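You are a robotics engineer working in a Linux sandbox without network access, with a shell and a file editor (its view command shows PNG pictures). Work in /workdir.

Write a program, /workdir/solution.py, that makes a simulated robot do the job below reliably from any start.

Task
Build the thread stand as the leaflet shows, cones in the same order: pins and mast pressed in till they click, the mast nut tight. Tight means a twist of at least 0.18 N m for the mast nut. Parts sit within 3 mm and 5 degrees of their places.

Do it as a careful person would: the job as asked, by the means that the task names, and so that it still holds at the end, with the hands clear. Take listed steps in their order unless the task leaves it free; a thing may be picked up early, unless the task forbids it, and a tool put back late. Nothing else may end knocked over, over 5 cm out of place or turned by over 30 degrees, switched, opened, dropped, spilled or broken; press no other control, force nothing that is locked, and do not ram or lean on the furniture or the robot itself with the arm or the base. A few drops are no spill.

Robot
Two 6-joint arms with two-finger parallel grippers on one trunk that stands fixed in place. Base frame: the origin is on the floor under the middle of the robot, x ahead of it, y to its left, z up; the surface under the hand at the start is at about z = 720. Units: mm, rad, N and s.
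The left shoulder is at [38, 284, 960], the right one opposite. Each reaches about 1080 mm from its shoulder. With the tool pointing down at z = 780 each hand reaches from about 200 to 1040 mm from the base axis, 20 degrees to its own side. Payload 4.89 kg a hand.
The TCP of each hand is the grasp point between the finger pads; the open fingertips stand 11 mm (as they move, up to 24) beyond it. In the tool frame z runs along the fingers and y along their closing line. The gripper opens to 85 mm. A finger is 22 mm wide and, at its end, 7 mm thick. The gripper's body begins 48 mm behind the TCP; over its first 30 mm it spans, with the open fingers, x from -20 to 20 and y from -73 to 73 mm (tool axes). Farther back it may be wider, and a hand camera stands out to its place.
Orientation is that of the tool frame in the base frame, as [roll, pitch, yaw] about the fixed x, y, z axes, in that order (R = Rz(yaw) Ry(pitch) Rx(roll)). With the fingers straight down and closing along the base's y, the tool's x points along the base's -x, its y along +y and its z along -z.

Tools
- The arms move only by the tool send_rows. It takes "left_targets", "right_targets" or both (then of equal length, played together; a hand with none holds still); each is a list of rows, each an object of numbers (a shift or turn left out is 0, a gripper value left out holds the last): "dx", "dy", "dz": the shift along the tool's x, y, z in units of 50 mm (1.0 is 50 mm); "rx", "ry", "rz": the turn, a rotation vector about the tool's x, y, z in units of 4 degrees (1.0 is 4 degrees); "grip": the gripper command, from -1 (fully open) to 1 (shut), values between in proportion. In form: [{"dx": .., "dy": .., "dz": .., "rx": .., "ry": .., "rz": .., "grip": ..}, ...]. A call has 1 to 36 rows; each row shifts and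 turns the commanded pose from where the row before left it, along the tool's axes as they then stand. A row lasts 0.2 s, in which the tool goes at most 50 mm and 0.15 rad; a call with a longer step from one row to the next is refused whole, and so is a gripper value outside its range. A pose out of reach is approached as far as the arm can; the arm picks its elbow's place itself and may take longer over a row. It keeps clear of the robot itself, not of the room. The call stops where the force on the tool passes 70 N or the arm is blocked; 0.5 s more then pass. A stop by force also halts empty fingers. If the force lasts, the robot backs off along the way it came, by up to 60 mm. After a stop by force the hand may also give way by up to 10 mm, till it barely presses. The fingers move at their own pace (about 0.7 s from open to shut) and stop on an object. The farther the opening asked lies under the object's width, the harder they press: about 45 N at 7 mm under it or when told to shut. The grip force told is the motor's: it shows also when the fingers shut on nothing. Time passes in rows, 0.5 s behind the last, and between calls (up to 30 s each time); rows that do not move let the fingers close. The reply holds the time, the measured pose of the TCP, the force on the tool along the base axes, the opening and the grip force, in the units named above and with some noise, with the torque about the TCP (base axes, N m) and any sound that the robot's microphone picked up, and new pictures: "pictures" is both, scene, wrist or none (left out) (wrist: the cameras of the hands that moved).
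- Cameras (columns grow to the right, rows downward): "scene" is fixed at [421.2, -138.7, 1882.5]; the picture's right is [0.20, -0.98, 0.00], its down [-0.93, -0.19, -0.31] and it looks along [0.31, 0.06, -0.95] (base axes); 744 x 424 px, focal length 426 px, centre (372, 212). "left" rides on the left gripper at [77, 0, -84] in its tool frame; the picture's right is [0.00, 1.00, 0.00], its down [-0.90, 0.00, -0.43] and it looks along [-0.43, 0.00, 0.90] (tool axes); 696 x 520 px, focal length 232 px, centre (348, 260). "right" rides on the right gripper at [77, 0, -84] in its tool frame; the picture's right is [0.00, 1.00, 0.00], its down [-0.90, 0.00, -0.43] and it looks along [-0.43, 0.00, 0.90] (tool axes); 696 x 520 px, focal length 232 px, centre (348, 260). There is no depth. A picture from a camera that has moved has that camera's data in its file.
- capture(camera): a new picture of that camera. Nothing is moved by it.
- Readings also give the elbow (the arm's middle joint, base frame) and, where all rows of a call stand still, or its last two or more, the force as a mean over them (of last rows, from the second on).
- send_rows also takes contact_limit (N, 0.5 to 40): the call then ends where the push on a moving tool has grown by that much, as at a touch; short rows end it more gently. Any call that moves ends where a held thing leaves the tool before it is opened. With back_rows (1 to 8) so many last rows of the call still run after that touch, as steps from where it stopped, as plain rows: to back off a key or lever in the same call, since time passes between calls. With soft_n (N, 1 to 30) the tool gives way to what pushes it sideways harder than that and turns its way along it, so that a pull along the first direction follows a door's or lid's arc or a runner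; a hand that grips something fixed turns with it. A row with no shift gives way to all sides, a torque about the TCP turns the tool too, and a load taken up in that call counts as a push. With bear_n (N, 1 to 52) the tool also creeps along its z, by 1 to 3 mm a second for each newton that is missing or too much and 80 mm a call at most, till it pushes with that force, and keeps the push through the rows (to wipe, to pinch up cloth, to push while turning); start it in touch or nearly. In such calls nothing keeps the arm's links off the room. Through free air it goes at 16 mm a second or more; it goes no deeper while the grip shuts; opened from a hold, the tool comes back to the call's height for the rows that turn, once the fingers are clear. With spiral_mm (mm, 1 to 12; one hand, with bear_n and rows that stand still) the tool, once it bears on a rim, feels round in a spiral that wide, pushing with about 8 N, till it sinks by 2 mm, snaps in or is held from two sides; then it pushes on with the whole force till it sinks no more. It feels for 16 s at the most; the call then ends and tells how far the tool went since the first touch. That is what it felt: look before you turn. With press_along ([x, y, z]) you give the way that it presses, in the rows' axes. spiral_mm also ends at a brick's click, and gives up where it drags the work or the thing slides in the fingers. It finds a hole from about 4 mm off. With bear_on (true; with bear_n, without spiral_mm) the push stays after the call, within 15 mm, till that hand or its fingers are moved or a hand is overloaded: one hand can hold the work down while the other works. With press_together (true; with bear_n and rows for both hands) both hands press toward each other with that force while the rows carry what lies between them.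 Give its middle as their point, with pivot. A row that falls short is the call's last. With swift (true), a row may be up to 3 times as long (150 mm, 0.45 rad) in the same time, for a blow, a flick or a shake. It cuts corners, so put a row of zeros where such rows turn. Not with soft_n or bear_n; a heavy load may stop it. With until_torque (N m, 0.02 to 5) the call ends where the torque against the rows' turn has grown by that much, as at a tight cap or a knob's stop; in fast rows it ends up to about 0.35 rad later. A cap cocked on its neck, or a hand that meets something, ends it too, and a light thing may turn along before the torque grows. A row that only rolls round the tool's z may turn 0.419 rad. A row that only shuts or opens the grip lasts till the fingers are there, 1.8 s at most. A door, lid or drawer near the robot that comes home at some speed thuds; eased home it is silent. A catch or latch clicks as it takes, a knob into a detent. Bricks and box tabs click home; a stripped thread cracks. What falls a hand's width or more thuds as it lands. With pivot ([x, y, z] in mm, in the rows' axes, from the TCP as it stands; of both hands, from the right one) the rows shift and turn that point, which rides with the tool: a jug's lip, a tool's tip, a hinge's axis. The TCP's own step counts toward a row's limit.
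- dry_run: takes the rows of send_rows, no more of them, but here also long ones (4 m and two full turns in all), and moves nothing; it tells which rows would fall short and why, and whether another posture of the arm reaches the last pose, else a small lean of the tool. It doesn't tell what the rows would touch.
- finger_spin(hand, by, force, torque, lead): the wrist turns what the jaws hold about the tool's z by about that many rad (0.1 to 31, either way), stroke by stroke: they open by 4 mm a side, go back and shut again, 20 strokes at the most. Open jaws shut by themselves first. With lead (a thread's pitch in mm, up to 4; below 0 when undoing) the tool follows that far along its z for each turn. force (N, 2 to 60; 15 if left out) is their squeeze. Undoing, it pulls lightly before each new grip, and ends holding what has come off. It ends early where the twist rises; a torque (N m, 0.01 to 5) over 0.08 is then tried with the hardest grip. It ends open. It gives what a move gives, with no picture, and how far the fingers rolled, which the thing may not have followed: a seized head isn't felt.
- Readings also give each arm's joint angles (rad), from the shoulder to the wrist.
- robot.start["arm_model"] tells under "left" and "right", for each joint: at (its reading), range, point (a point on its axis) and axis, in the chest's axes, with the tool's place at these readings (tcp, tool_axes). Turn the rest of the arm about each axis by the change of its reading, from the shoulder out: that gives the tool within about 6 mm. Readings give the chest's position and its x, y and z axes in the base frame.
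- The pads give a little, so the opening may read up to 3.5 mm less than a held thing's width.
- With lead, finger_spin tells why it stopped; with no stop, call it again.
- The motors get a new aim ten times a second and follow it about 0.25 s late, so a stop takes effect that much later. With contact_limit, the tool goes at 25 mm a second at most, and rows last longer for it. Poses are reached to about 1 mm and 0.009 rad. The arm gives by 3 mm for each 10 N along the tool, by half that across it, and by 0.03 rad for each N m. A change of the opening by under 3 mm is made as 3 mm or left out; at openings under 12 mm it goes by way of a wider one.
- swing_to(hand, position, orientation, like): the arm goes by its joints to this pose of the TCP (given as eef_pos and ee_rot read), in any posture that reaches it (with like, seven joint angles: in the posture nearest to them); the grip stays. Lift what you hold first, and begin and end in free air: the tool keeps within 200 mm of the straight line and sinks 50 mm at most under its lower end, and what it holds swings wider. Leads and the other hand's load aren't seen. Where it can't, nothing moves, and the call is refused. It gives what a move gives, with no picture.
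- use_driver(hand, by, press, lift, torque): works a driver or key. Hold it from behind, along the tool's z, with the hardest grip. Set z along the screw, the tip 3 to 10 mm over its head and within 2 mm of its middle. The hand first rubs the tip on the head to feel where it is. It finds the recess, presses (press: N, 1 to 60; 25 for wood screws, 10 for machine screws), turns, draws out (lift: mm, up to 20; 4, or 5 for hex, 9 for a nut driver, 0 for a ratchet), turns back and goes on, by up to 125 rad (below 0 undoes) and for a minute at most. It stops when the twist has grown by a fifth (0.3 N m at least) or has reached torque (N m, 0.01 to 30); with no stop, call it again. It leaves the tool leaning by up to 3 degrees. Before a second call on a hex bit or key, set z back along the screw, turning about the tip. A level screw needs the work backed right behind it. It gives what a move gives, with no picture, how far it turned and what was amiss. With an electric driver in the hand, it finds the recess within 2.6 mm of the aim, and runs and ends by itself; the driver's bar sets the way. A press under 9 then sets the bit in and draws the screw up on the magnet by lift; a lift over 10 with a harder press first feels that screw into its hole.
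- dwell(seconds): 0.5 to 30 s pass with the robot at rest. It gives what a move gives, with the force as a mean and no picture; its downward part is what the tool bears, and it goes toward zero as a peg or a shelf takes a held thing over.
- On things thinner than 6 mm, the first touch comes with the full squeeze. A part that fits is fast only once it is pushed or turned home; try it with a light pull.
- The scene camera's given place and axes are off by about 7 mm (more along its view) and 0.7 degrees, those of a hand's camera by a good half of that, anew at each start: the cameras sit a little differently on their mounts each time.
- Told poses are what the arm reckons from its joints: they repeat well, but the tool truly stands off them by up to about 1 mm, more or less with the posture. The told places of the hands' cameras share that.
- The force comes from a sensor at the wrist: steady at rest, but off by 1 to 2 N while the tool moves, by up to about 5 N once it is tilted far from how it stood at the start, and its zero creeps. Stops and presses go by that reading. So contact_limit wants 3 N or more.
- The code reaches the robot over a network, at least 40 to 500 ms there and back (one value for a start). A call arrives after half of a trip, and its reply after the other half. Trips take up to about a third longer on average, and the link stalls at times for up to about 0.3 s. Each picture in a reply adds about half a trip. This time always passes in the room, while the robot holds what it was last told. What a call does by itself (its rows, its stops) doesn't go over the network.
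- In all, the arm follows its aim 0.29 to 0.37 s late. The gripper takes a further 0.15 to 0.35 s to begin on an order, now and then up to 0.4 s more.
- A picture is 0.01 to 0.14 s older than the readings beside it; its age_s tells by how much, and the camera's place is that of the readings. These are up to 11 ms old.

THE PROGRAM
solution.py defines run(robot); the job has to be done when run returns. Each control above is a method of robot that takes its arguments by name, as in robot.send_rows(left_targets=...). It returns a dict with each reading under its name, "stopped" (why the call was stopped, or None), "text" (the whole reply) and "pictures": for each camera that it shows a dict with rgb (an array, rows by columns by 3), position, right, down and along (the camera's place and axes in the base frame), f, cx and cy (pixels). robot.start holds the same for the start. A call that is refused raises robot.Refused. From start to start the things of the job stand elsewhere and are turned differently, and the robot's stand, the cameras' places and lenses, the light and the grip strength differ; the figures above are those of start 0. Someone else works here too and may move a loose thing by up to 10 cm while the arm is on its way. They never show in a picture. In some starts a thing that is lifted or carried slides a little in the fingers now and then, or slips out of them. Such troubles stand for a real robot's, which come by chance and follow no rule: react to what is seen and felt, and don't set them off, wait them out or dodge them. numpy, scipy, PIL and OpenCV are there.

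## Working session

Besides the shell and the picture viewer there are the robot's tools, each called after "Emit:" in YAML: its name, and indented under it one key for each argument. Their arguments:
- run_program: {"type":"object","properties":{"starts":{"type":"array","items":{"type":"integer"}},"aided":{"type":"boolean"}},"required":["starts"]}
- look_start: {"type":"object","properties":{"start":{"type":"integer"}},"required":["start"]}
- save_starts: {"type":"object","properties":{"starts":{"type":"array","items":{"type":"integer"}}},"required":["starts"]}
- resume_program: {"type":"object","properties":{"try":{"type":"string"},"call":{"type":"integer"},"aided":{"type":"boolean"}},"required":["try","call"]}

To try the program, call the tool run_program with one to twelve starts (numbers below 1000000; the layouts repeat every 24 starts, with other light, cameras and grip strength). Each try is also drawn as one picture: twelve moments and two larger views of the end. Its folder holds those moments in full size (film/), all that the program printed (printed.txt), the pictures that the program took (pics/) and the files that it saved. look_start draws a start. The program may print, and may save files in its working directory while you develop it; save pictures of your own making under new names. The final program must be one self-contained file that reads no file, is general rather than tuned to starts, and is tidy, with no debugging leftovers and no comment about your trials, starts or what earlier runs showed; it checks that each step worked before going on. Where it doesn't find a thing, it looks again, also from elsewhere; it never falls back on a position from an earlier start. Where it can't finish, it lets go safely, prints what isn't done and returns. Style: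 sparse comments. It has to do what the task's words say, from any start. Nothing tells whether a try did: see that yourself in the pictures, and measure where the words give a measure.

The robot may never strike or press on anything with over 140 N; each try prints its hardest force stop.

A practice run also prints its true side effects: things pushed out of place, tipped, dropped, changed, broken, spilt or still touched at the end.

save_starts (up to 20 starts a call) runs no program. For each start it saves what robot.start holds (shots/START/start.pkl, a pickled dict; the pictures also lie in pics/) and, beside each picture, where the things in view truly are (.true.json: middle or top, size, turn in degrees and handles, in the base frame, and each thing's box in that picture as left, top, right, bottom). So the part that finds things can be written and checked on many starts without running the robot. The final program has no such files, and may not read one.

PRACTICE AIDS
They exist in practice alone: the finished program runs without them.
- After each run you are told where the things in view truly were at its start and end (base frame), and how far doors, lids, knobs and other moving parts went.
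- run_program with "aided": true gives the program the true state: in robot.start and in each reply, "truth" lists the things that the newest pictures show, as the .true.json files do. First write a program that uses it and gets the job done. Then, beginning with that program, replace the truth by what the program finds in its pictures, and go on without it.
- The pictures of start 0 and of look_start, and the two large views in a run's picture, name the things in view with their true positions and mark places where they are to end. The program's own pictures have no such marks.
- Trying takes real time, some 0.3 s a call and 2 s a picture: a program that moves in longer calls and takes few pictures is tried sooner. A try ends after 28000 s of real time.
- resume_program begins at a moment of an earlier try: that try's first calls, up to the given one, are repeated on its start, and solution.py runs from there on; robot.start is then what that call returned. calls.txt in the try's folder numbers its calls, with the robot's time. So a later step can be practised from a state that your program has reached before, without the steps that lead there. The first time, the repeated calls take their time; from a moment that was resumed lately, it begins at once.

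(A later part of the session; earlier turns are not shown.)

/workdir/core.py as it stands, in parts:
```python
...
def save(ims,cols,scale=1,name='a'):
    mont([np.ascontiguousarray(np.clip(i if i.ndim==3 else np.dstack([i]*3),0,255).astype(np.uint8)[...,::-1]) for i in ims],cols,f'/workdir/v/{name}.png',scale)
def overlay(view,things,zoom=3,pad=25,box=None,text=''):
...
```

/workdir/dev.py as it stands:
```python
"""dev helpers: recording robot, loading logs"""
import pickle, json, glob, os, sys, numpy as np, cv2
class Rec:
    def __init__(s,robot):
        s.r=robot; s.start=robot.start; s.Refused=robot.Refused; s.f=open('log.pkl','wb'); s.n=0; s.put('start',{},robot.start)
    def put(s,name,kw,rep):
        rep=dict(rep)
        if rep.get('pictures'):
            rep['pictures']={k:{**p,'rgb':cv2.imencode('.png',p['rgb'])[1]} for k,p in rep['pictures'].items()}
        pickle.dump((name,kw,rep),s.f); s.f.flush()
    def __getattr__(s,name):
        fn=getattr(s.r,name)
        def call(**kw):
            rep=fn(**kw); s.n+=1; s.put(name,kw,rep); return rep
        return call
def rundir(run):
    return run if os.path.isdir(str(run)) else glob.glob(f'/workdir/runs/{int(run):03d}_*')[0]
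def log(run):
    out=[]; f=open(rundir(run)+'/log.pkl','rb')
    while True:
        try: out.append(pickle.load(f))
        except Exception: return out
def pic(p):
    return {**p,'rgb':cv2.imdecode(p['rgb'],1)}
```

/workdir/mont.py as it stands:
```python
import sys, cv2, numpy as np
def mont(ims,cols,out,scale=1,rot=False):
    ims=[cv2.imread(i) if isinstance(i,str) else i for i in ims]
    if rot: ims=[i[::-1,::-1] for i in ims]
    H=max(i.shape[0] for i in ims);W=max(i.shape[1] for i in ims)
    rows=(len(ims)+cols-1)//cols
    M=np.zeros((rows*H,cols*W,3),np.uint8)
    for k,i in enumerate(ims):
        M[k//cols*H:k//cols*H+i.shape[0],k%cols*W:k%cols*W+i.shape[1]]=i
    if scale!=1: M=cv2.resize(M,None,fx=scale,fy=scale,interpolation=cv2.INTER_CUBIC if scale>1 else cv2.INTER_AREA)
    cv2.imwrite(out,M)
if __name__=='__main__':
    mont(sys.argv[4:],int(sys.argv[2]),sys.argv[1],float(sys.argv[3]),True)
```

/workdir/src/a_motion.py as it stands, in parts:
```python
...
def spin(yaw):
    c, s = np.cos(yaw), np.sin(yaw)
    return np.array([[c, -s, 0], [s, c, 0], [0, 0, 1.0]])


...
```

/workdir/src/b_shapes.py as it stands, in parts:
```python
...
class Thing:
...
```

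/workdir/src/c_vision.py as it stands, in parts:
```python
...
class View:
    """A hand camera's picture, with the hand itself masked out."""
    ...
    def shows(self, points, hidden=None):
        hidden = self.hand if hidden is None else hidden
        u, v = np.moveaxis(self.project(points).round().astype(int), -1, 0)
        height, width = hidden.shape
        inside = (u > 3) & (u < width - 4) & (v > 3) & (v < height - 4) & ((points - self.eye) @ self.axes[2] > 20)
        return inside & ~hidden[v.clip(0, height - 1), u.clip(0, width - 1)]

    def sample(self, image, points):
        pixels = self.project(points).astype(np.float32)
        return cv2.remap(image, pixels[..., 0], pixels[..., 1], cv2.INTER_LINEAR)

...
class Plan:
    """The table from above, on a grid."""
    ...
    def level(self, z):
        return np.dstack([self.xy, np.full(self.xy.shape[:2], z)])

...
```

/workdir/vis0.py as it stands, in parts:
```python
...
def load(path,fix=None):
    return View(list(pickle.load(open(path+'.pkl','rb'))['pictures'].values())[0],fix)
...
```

View /workdir/v/a.png

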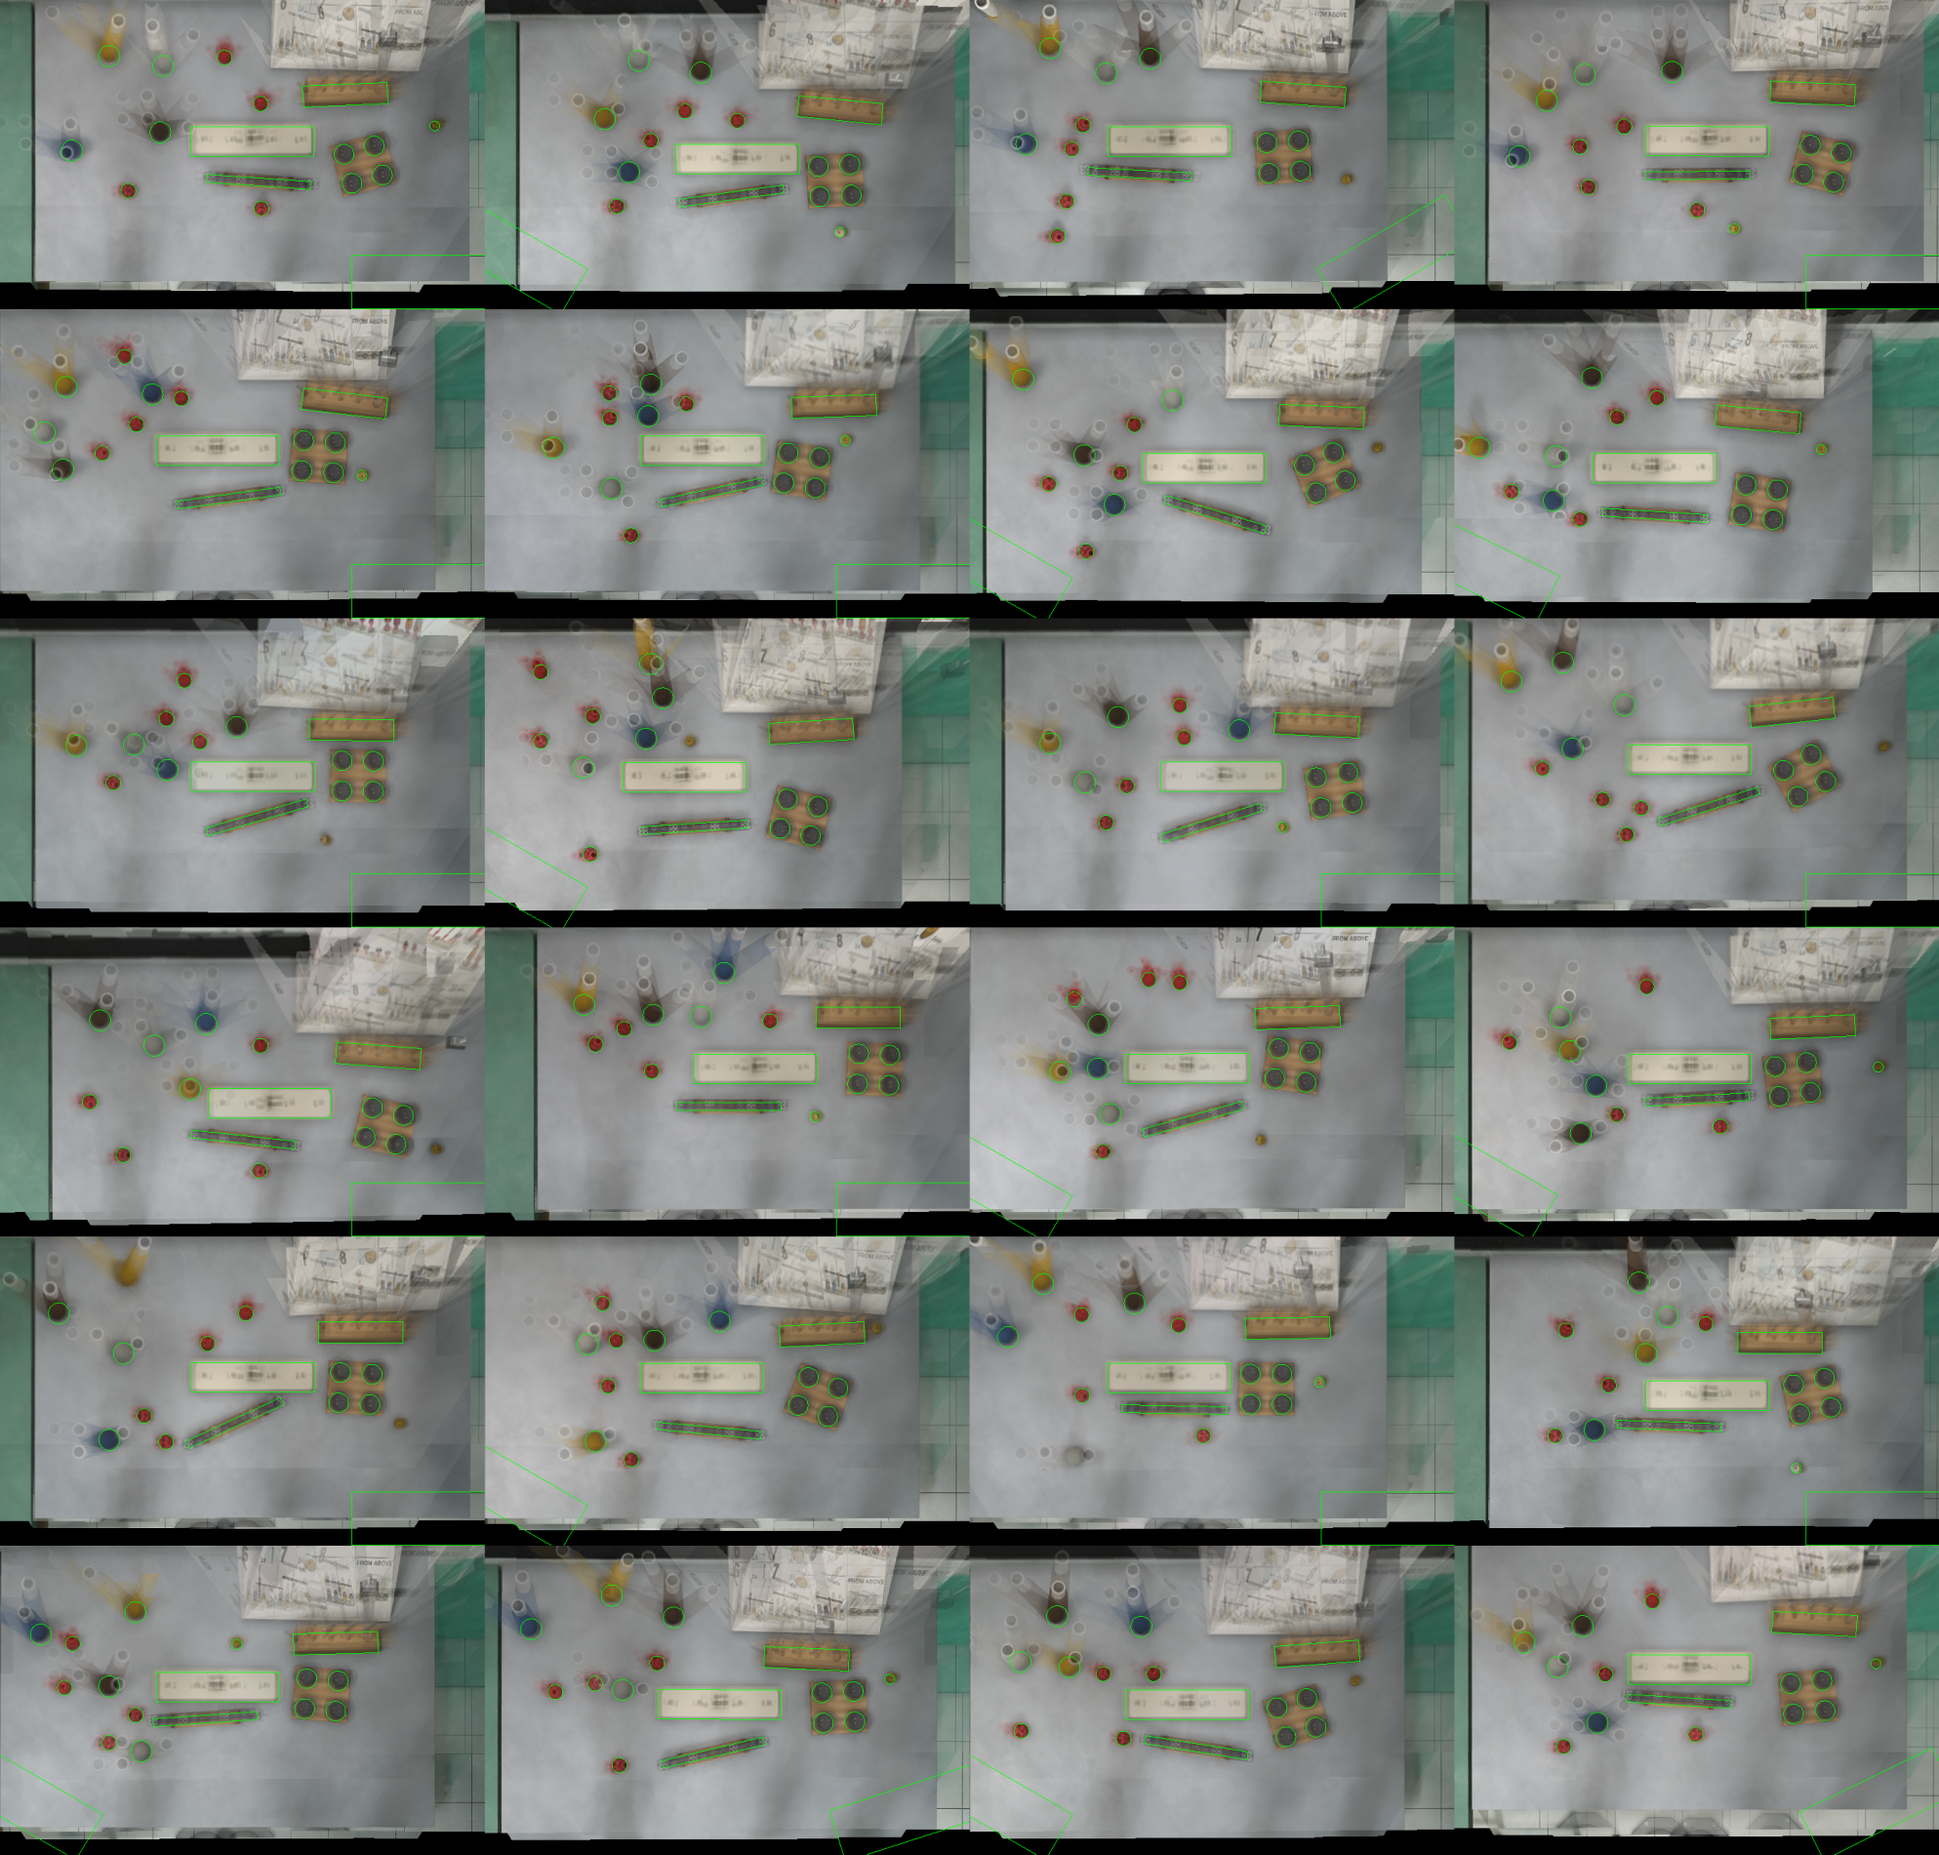

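```bash
cd /workdir && cat >> core.py <<'E'
class _A: pass
def old(path,width=85):
    rep=pickle.load(open('/workdir/runs/'+path+'.pkl','rb')); side,p=list(rep['pictures'].items())[0]
    a=_A(); a.camera_fix=np.load('/workdir/fix_l.npy' if side=='left' else '/workdir/fix_c.npy'); a.calibrated=True; a.width=width
    M=np.array([p['right'],p['down'],p['along']]); a.R=M.T@np.array([[0,1,0],[-.9,0,-.43],[-.43,0,.9]]); a.p=np.array(p['position'])-a.R@[77,0,-84]
    a.table_colour=np.full(3,140.); v=View(p,a); P=Plan((700,0),(250,500),10).level(720); a.table_colour=np.median(v.sample(v.rgb,P)[v.shows(P)],0)
    return v
E
cat > t5.py <<'E'
from core import *
ims=[]
T=lambda k,*p,yaw=0: Thing(k,np.array(p,float),spin(yaw))
for n,t in [('005_start0/n0',T(NUT,839.6,-601.4,720)),('005_start0/n1',T(NUT,839.6,-601.4,720)),('005_start0/l6',T(HOLDER,655,275,720)),('005_start0/l7',T(HOLDER,655,275,720)),('005_start0/l8',T(HOLDER,655,275,720)),
  ('005_start0/l5',T(CONE,821,183,720)),('005_start0/l9',T(CONE,821,183,720)),('005_start0/p0',T(PAD,677,-364,738)),('005_start0/p1',T(PAD,677,-364,738)),('005_start0/r0',T(PIN,926.3,-296.5,726)),('005_start0/r1',T(PIN,926.3,-296.5,726)),('005_start0/r2',T(PIN,926.3,-296.5,726)),
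  ('005_start0/r4',T(MAST,930,-436.4,726,yaw=.028)),('005_start0/r5',T(MAST,930,-436.4,726,yaw=.028)),('005_start0/r6',T(MAST,930,-436.4,726,yaw=.028))]:
    v=old(n); f,m=fit([v],t); ims.append(overlay(v,[f],390,8,text=f'{n[11:]} {f.p-t.p} {m:.2f}'))
save(ims,5)
E
python t5.py
```

```text
(no output)
```

View /workdir/v/a.png

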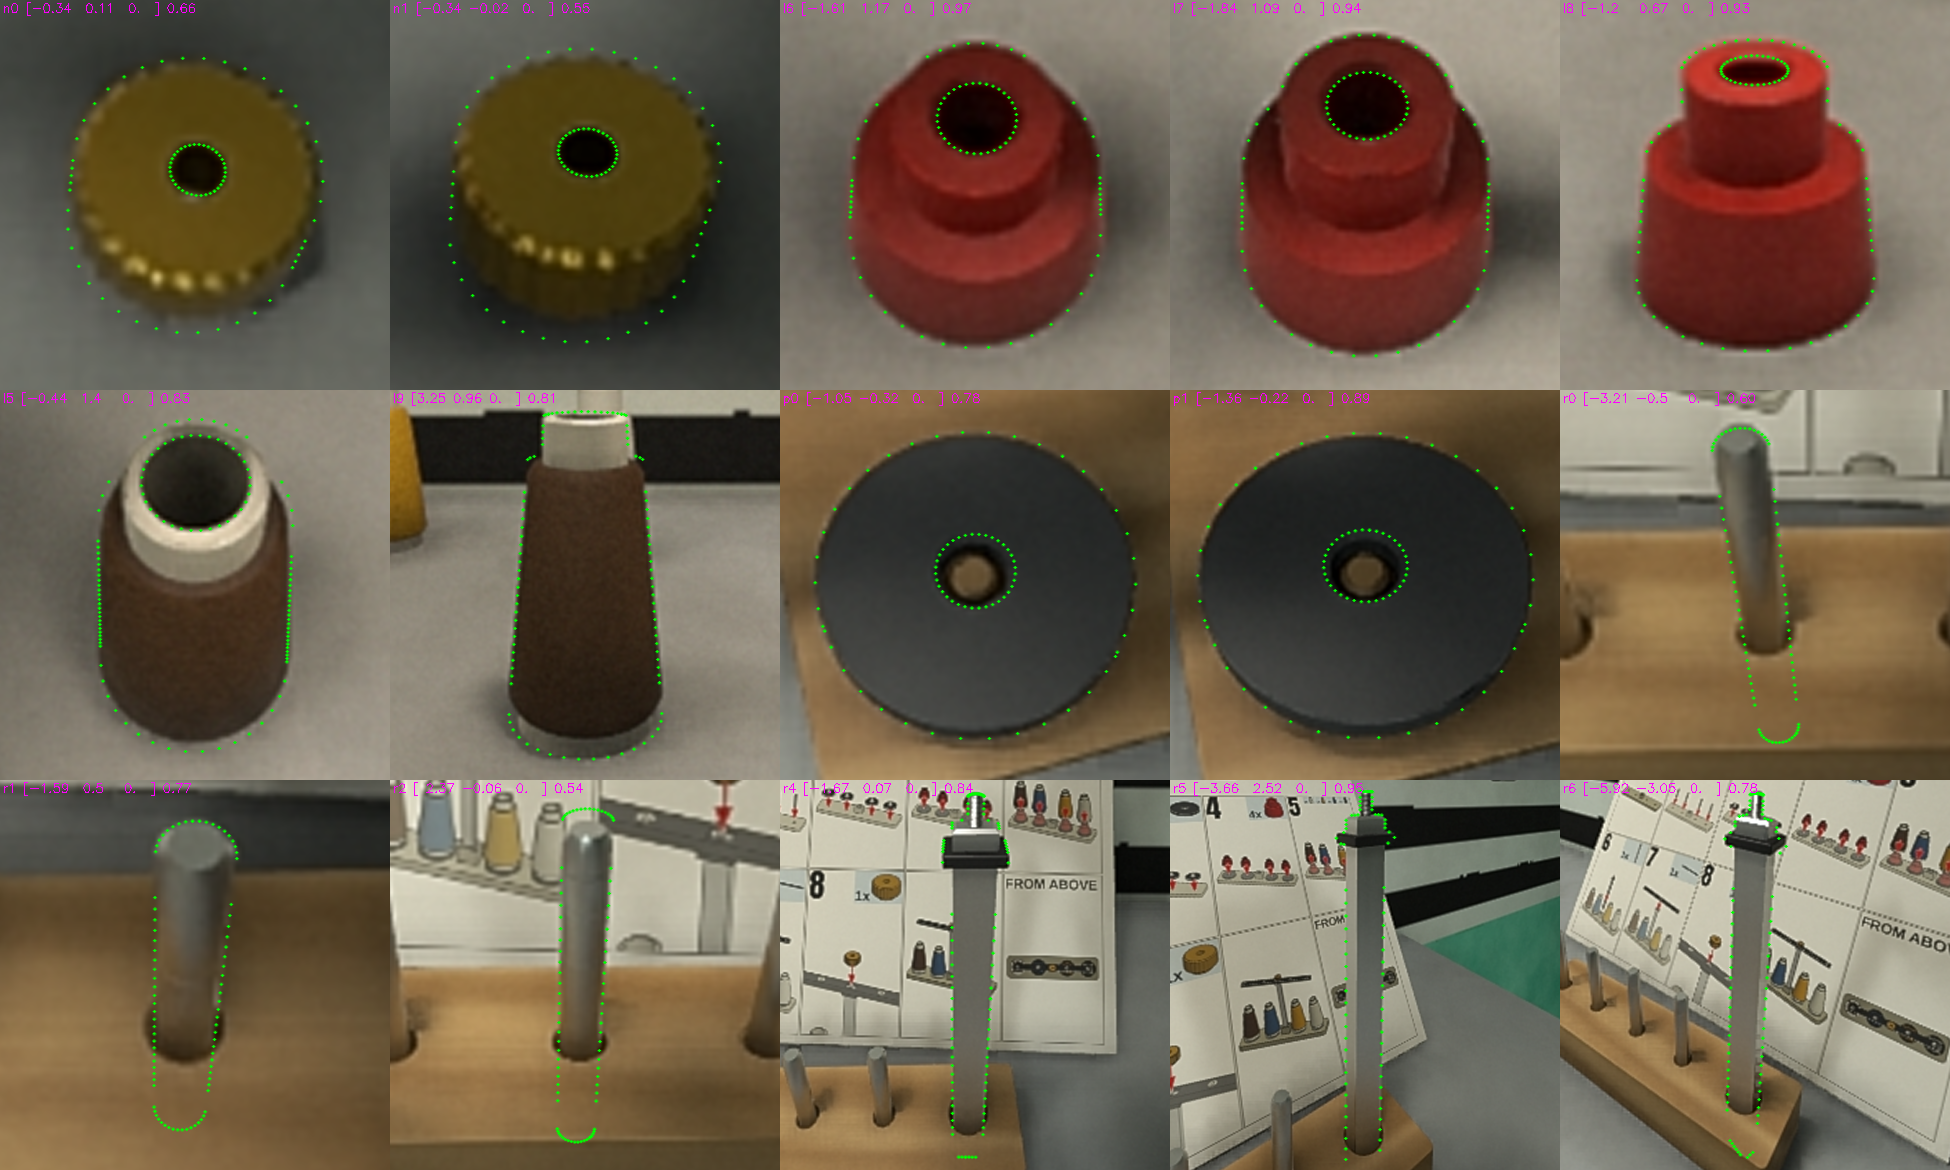

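```bash
cd /workdir && ls runs/006_start0/*.pkl runs/007_start0/*.pkl runs/008_start0/*.pkl | xargs -n1 basename | tr '\n' ' '; python - <<'E'
import pickle,cv2,sys
sys.path.insert(0,'/workdir')
from mont import mont
import glob
def im(p):
    L=pickle.load(open(f'/workdir/runs/{p}.pkl','rb')); a=list(L['pictures'].values())[0]['rgb'][::-1,::-1,::-1][70:400,238:458]
    a=cv2.resize(a,None,fx=1.5,fy=1.5,interpolation=cv2.INTER_CUBIC); cv2.putText(a,p[11:],(3,14),0,0.5,(0,255,0),1); return a
names=['006_start0/'+n for n in ('over0','grip0','hole0','in0','out0','hole1')]
for pat in ('007_start0/pad*','007_start0/h*','007_start0/c*','007_start0/m*','008_start0/g*','008_start0/n*'):
    f=sorted(glob.glob('/workdir/runs/'+pat+'.pkl')); names+=[x[14:-4] for x in f[1:3]]
mont([im(n) for n in names],6,'/workdir/v/a.png')
E
```

```text
grip0.pkl grip1.pkl hole0.pkl hole1.pkl in0.pkl in1.pkl out0.pkl out1.pkl over0.pkl over1.pkl c0.pkl c1.pkl c2.pkl c3.pkl h0.pkl h1.pkl h2.pkl h3.pkl m0.pkl m1.pkl m2.pkl m3.pkl m4.pkl m5.pkl pad0.pkl pad1.pkl pad2.pkl pad3.pkl g0.pkl g1.pkl g2.pkl g3.pkl n0.pkl n1.pkl n2.pkl n3.pkl p0.pkl 
```

View /workdir/v/a.png

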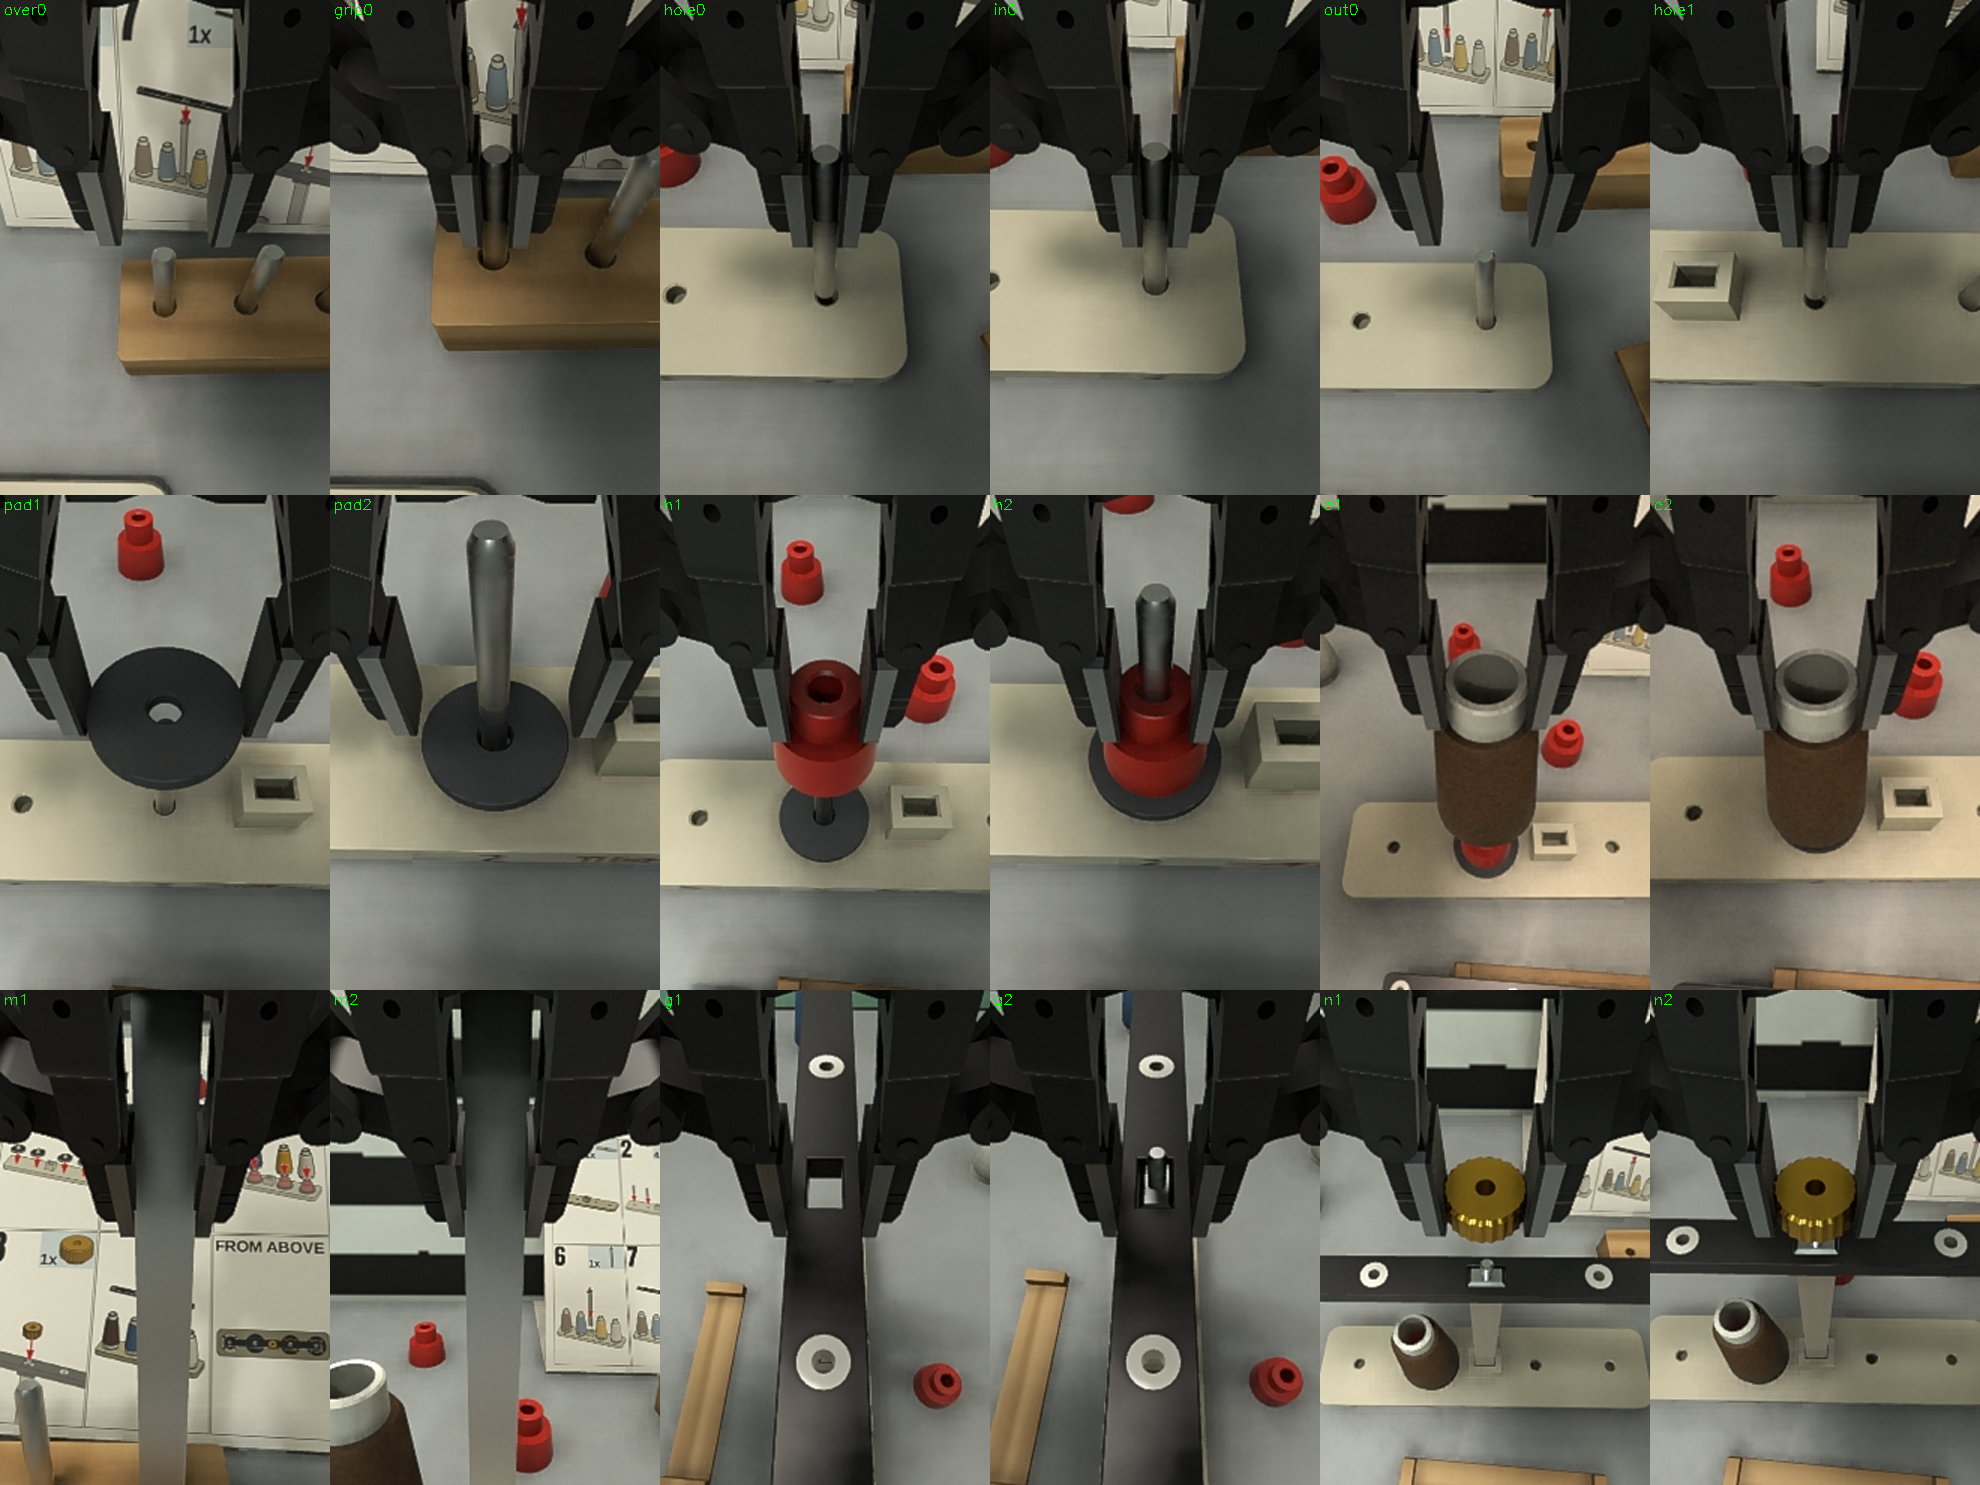

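```bash
cd /workdir
tail -14 runs/008_start0/printed.txt | cut -c1-200; echo; head -8 runs/009_start0/printed.txt | cut -c1-420; grep -n "snap" -B3 runs/006_start0/printed.txt | head -12 | cut -c1-220
```

```text
r 10  t 250.9 [795.9, -80.4, 1039.2] [-3.136, 0.002, 3.14] F [0.3, -1.0, -0.9] T [0.13, 0.03, 0.0] w 27.5 44.0 
r 1  t 252.4 [796.1, -80.5, 1007.7] [3.136, 0.0, 3.138] F [0.2, -0.7, -0.9] T [0.09, 0.02, 0.01] w 27.5 43.8 
r 1  t 253.6 [795.9, -80.3, 1008.5] [-3.136, 0.002, -3.136] F [0.3, -0.4, -0.9] T [0.06, 0.04, 0.0] w 27.5 43.8 
r 1  t 254.7 [795.8, -80.5, 1007.5] [3.136, 0.0, 3.14] F [0.5, -0.8, -0.7] T [0.11, 0.09, 0.0] w 27.5 43.7 
r 1  t 255.8 [796.1, -80.6, 1008.4] [-3.136, 0.002, 3.138] F [0.1, -0.5, -0.7] T [0.08, 0.02, 0.0] w 27.5 43.7 
r 1  t 257.0 [795.0, -80.7, 1008.2] [3.137, 0.0, -3.136] F [0.1, -0.6, -0.5] T [0.1, 0.01, -0.01] w 27.5 44.2 
r 1  t 258.5 [795.0, -80.5, 1006.7] [3.138, 0.0, -3.136] F [0.3, -0.4, -0.5] T [0.07, 0.04, 0.01] w 27.5 43.9 
r 1  t 259.6 [795.1, -80.6, 1004.6] [3.138, 0.0, -3.136] F [0.4, -0.5, -0.3] T [0.08, 0.06, 0.01] w 27.5 43.8 
r 1  t 260.8 [795.2, -80.5, 1003.3] [3.138, 0.0, -3.136] F [0.4, -1.0, -0.4] T [0.12, 0.06, 0.0] w 27.5 43.8 
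r 1  t 261.9 [795.2, -80.5, 1002.1] [3.138, 0.0, -3.136] F [0.7, -0.3, -0.4] T [0.05, 0.09, 0.01] w 27.5 44.1 
r 1  t 263.0 [795.1, -80.6, 1000.2] [3.138, 0.0, -3.136] F [0.0, -0.3, -0.5] T [0.04, -0.03, 0.0] w 27.5 43.3 
r 1  t 264.2 [795.3, -80.6, 999.7] [3.138, 0.002, -3.136] F [0.8, -0.6, 0.9] T [0.08, -0.02, 0.01] w 27.5 43.9 
r 1  t 265.3 [796.0, -80.8, 998.8] [3.138, 0.002, -3.136] F [1.6, -1.1, 3.3] T [0.1, -0.07, 0.01] w 27.5 43.8 
r 1  t 266.4 [796.0, -81.0, 998.7] [3.138, 0.002, -3.136] F [3.3, -0.1, 5.5] T [0.08, -0.08, 0.0] w 27.5 43.9 

['left_eef_pos', 'right_eef_pos']
r spin t 320.5 [796.7, -81.1, 992.6] [3.136, -0.019, -2.559] F [0.4, -0.5, 0.0] T [0.06, 0.05, 0.0] w 41.2 0.1 ['fingers rolled: 12.008', 'strokes: 6']
{'stopped': None, 'clock': 320.5, 'fingers rolled': 12.008, 'strokes': 6, 'pictures': {}}
r spin t 366.0 [797.7, -80.7, 990.6] [-3.127, -0.002, 1.148] F [0.0, -0.6, -0.3] T [0.08, -0.01, 0.0] w 41.2 0.2 ['fingers rolled: 12.008', 'strokes: 5']
{'stopped': None, 'clock': 366.0, 'fingers rolled': 12.008, 'strokes': 5, 'pictures': {}}
r spin t 421.0 [797.8, -81.0, 988.1] [-3.128, -0.009, 1.721] F [-0.1, -0.6, 0.0] T [0.08, -0.02, 0.0] w 40.9 0.1 ['fingers rolled: 12.008', 'strokes: 5']
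{'stopped': None, 'clock': 421.0, 'fingers rolled': 12.008, 'strokes': 5, 'pictures': {}}
r spin t 446.7 [797.6, -80.6, 987.7] [3.133, -0.01, -2.33] F [0.3, -0.5, -0.1] T [0.09, 0.02, 0.01] w 40.9 0.0 ['fingers rolled: 1.676', 'strokes: 3']
23-r 1  t 30.9 [796.1, -215.6, 813.7] [3.141, -0.002, -3.136] F [-0.4, -2.3, 4.6] T [-0.21, 0.07, 0.01] w 10.1 44.6 
24-r 1  t 32.0 [796.1, -215.7, 812.8] [3.14, -0.003, -3.136] F [-1.7, -1.4, 8.6] T [-0.15, 0.13, 0.0] w 10.1 44.5 
25-r 1  t 33.2 [796.5, -215.8, 812.4] [3.14, -0.003, -3.136] F [-2.3, -1.3, 10.6] T [-0.14, 0.16, 0.01] w 10.1 44.7 
26:r 1  t 34.3 [796.5, -215.4, 808.4] [3.141, -0.002, -3.136] F [-1.9, -2.5, 8.3] T [-0.05, 0.15, 0.01] w 10.1 44.5 ['heard: snap']
--
44-r 1  t 59.4 [797.2, -135.9, 826.0] [-3.14, 0.003, 3.137] F [0.1, 0.1, -0.2] T [0.0, 0.02, 0.01] w 10.1 44.8 
45-r 1  t 60.6 [798.2, -135.5, 826.3] [-3.14, 0.002, 3.138] F [0.1, 0.1, -0.2] T [-0.02, 0.0, 0.01] w 10.1 45.6 
46-r 1  t 61.7 [798.2, -135.6, 826.2] [3.135, 0.0, -3.136] F [0.1, 0.0, -0.3] T [0.01, 0.0, 0.01] w 10.1 45.1 
47:r 6 {'contact_limit': 8} t 63.9 [797.8, -136.0, 808.6] [3.136, 0.002, -3.137] F [1.5, 0.4, -7.9] T [-0.01, -0.06, -0.01] w 10.1 44.6 ['heard: snap', "stopped in row 5 (right hand): the force on the tool changed by as 
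```

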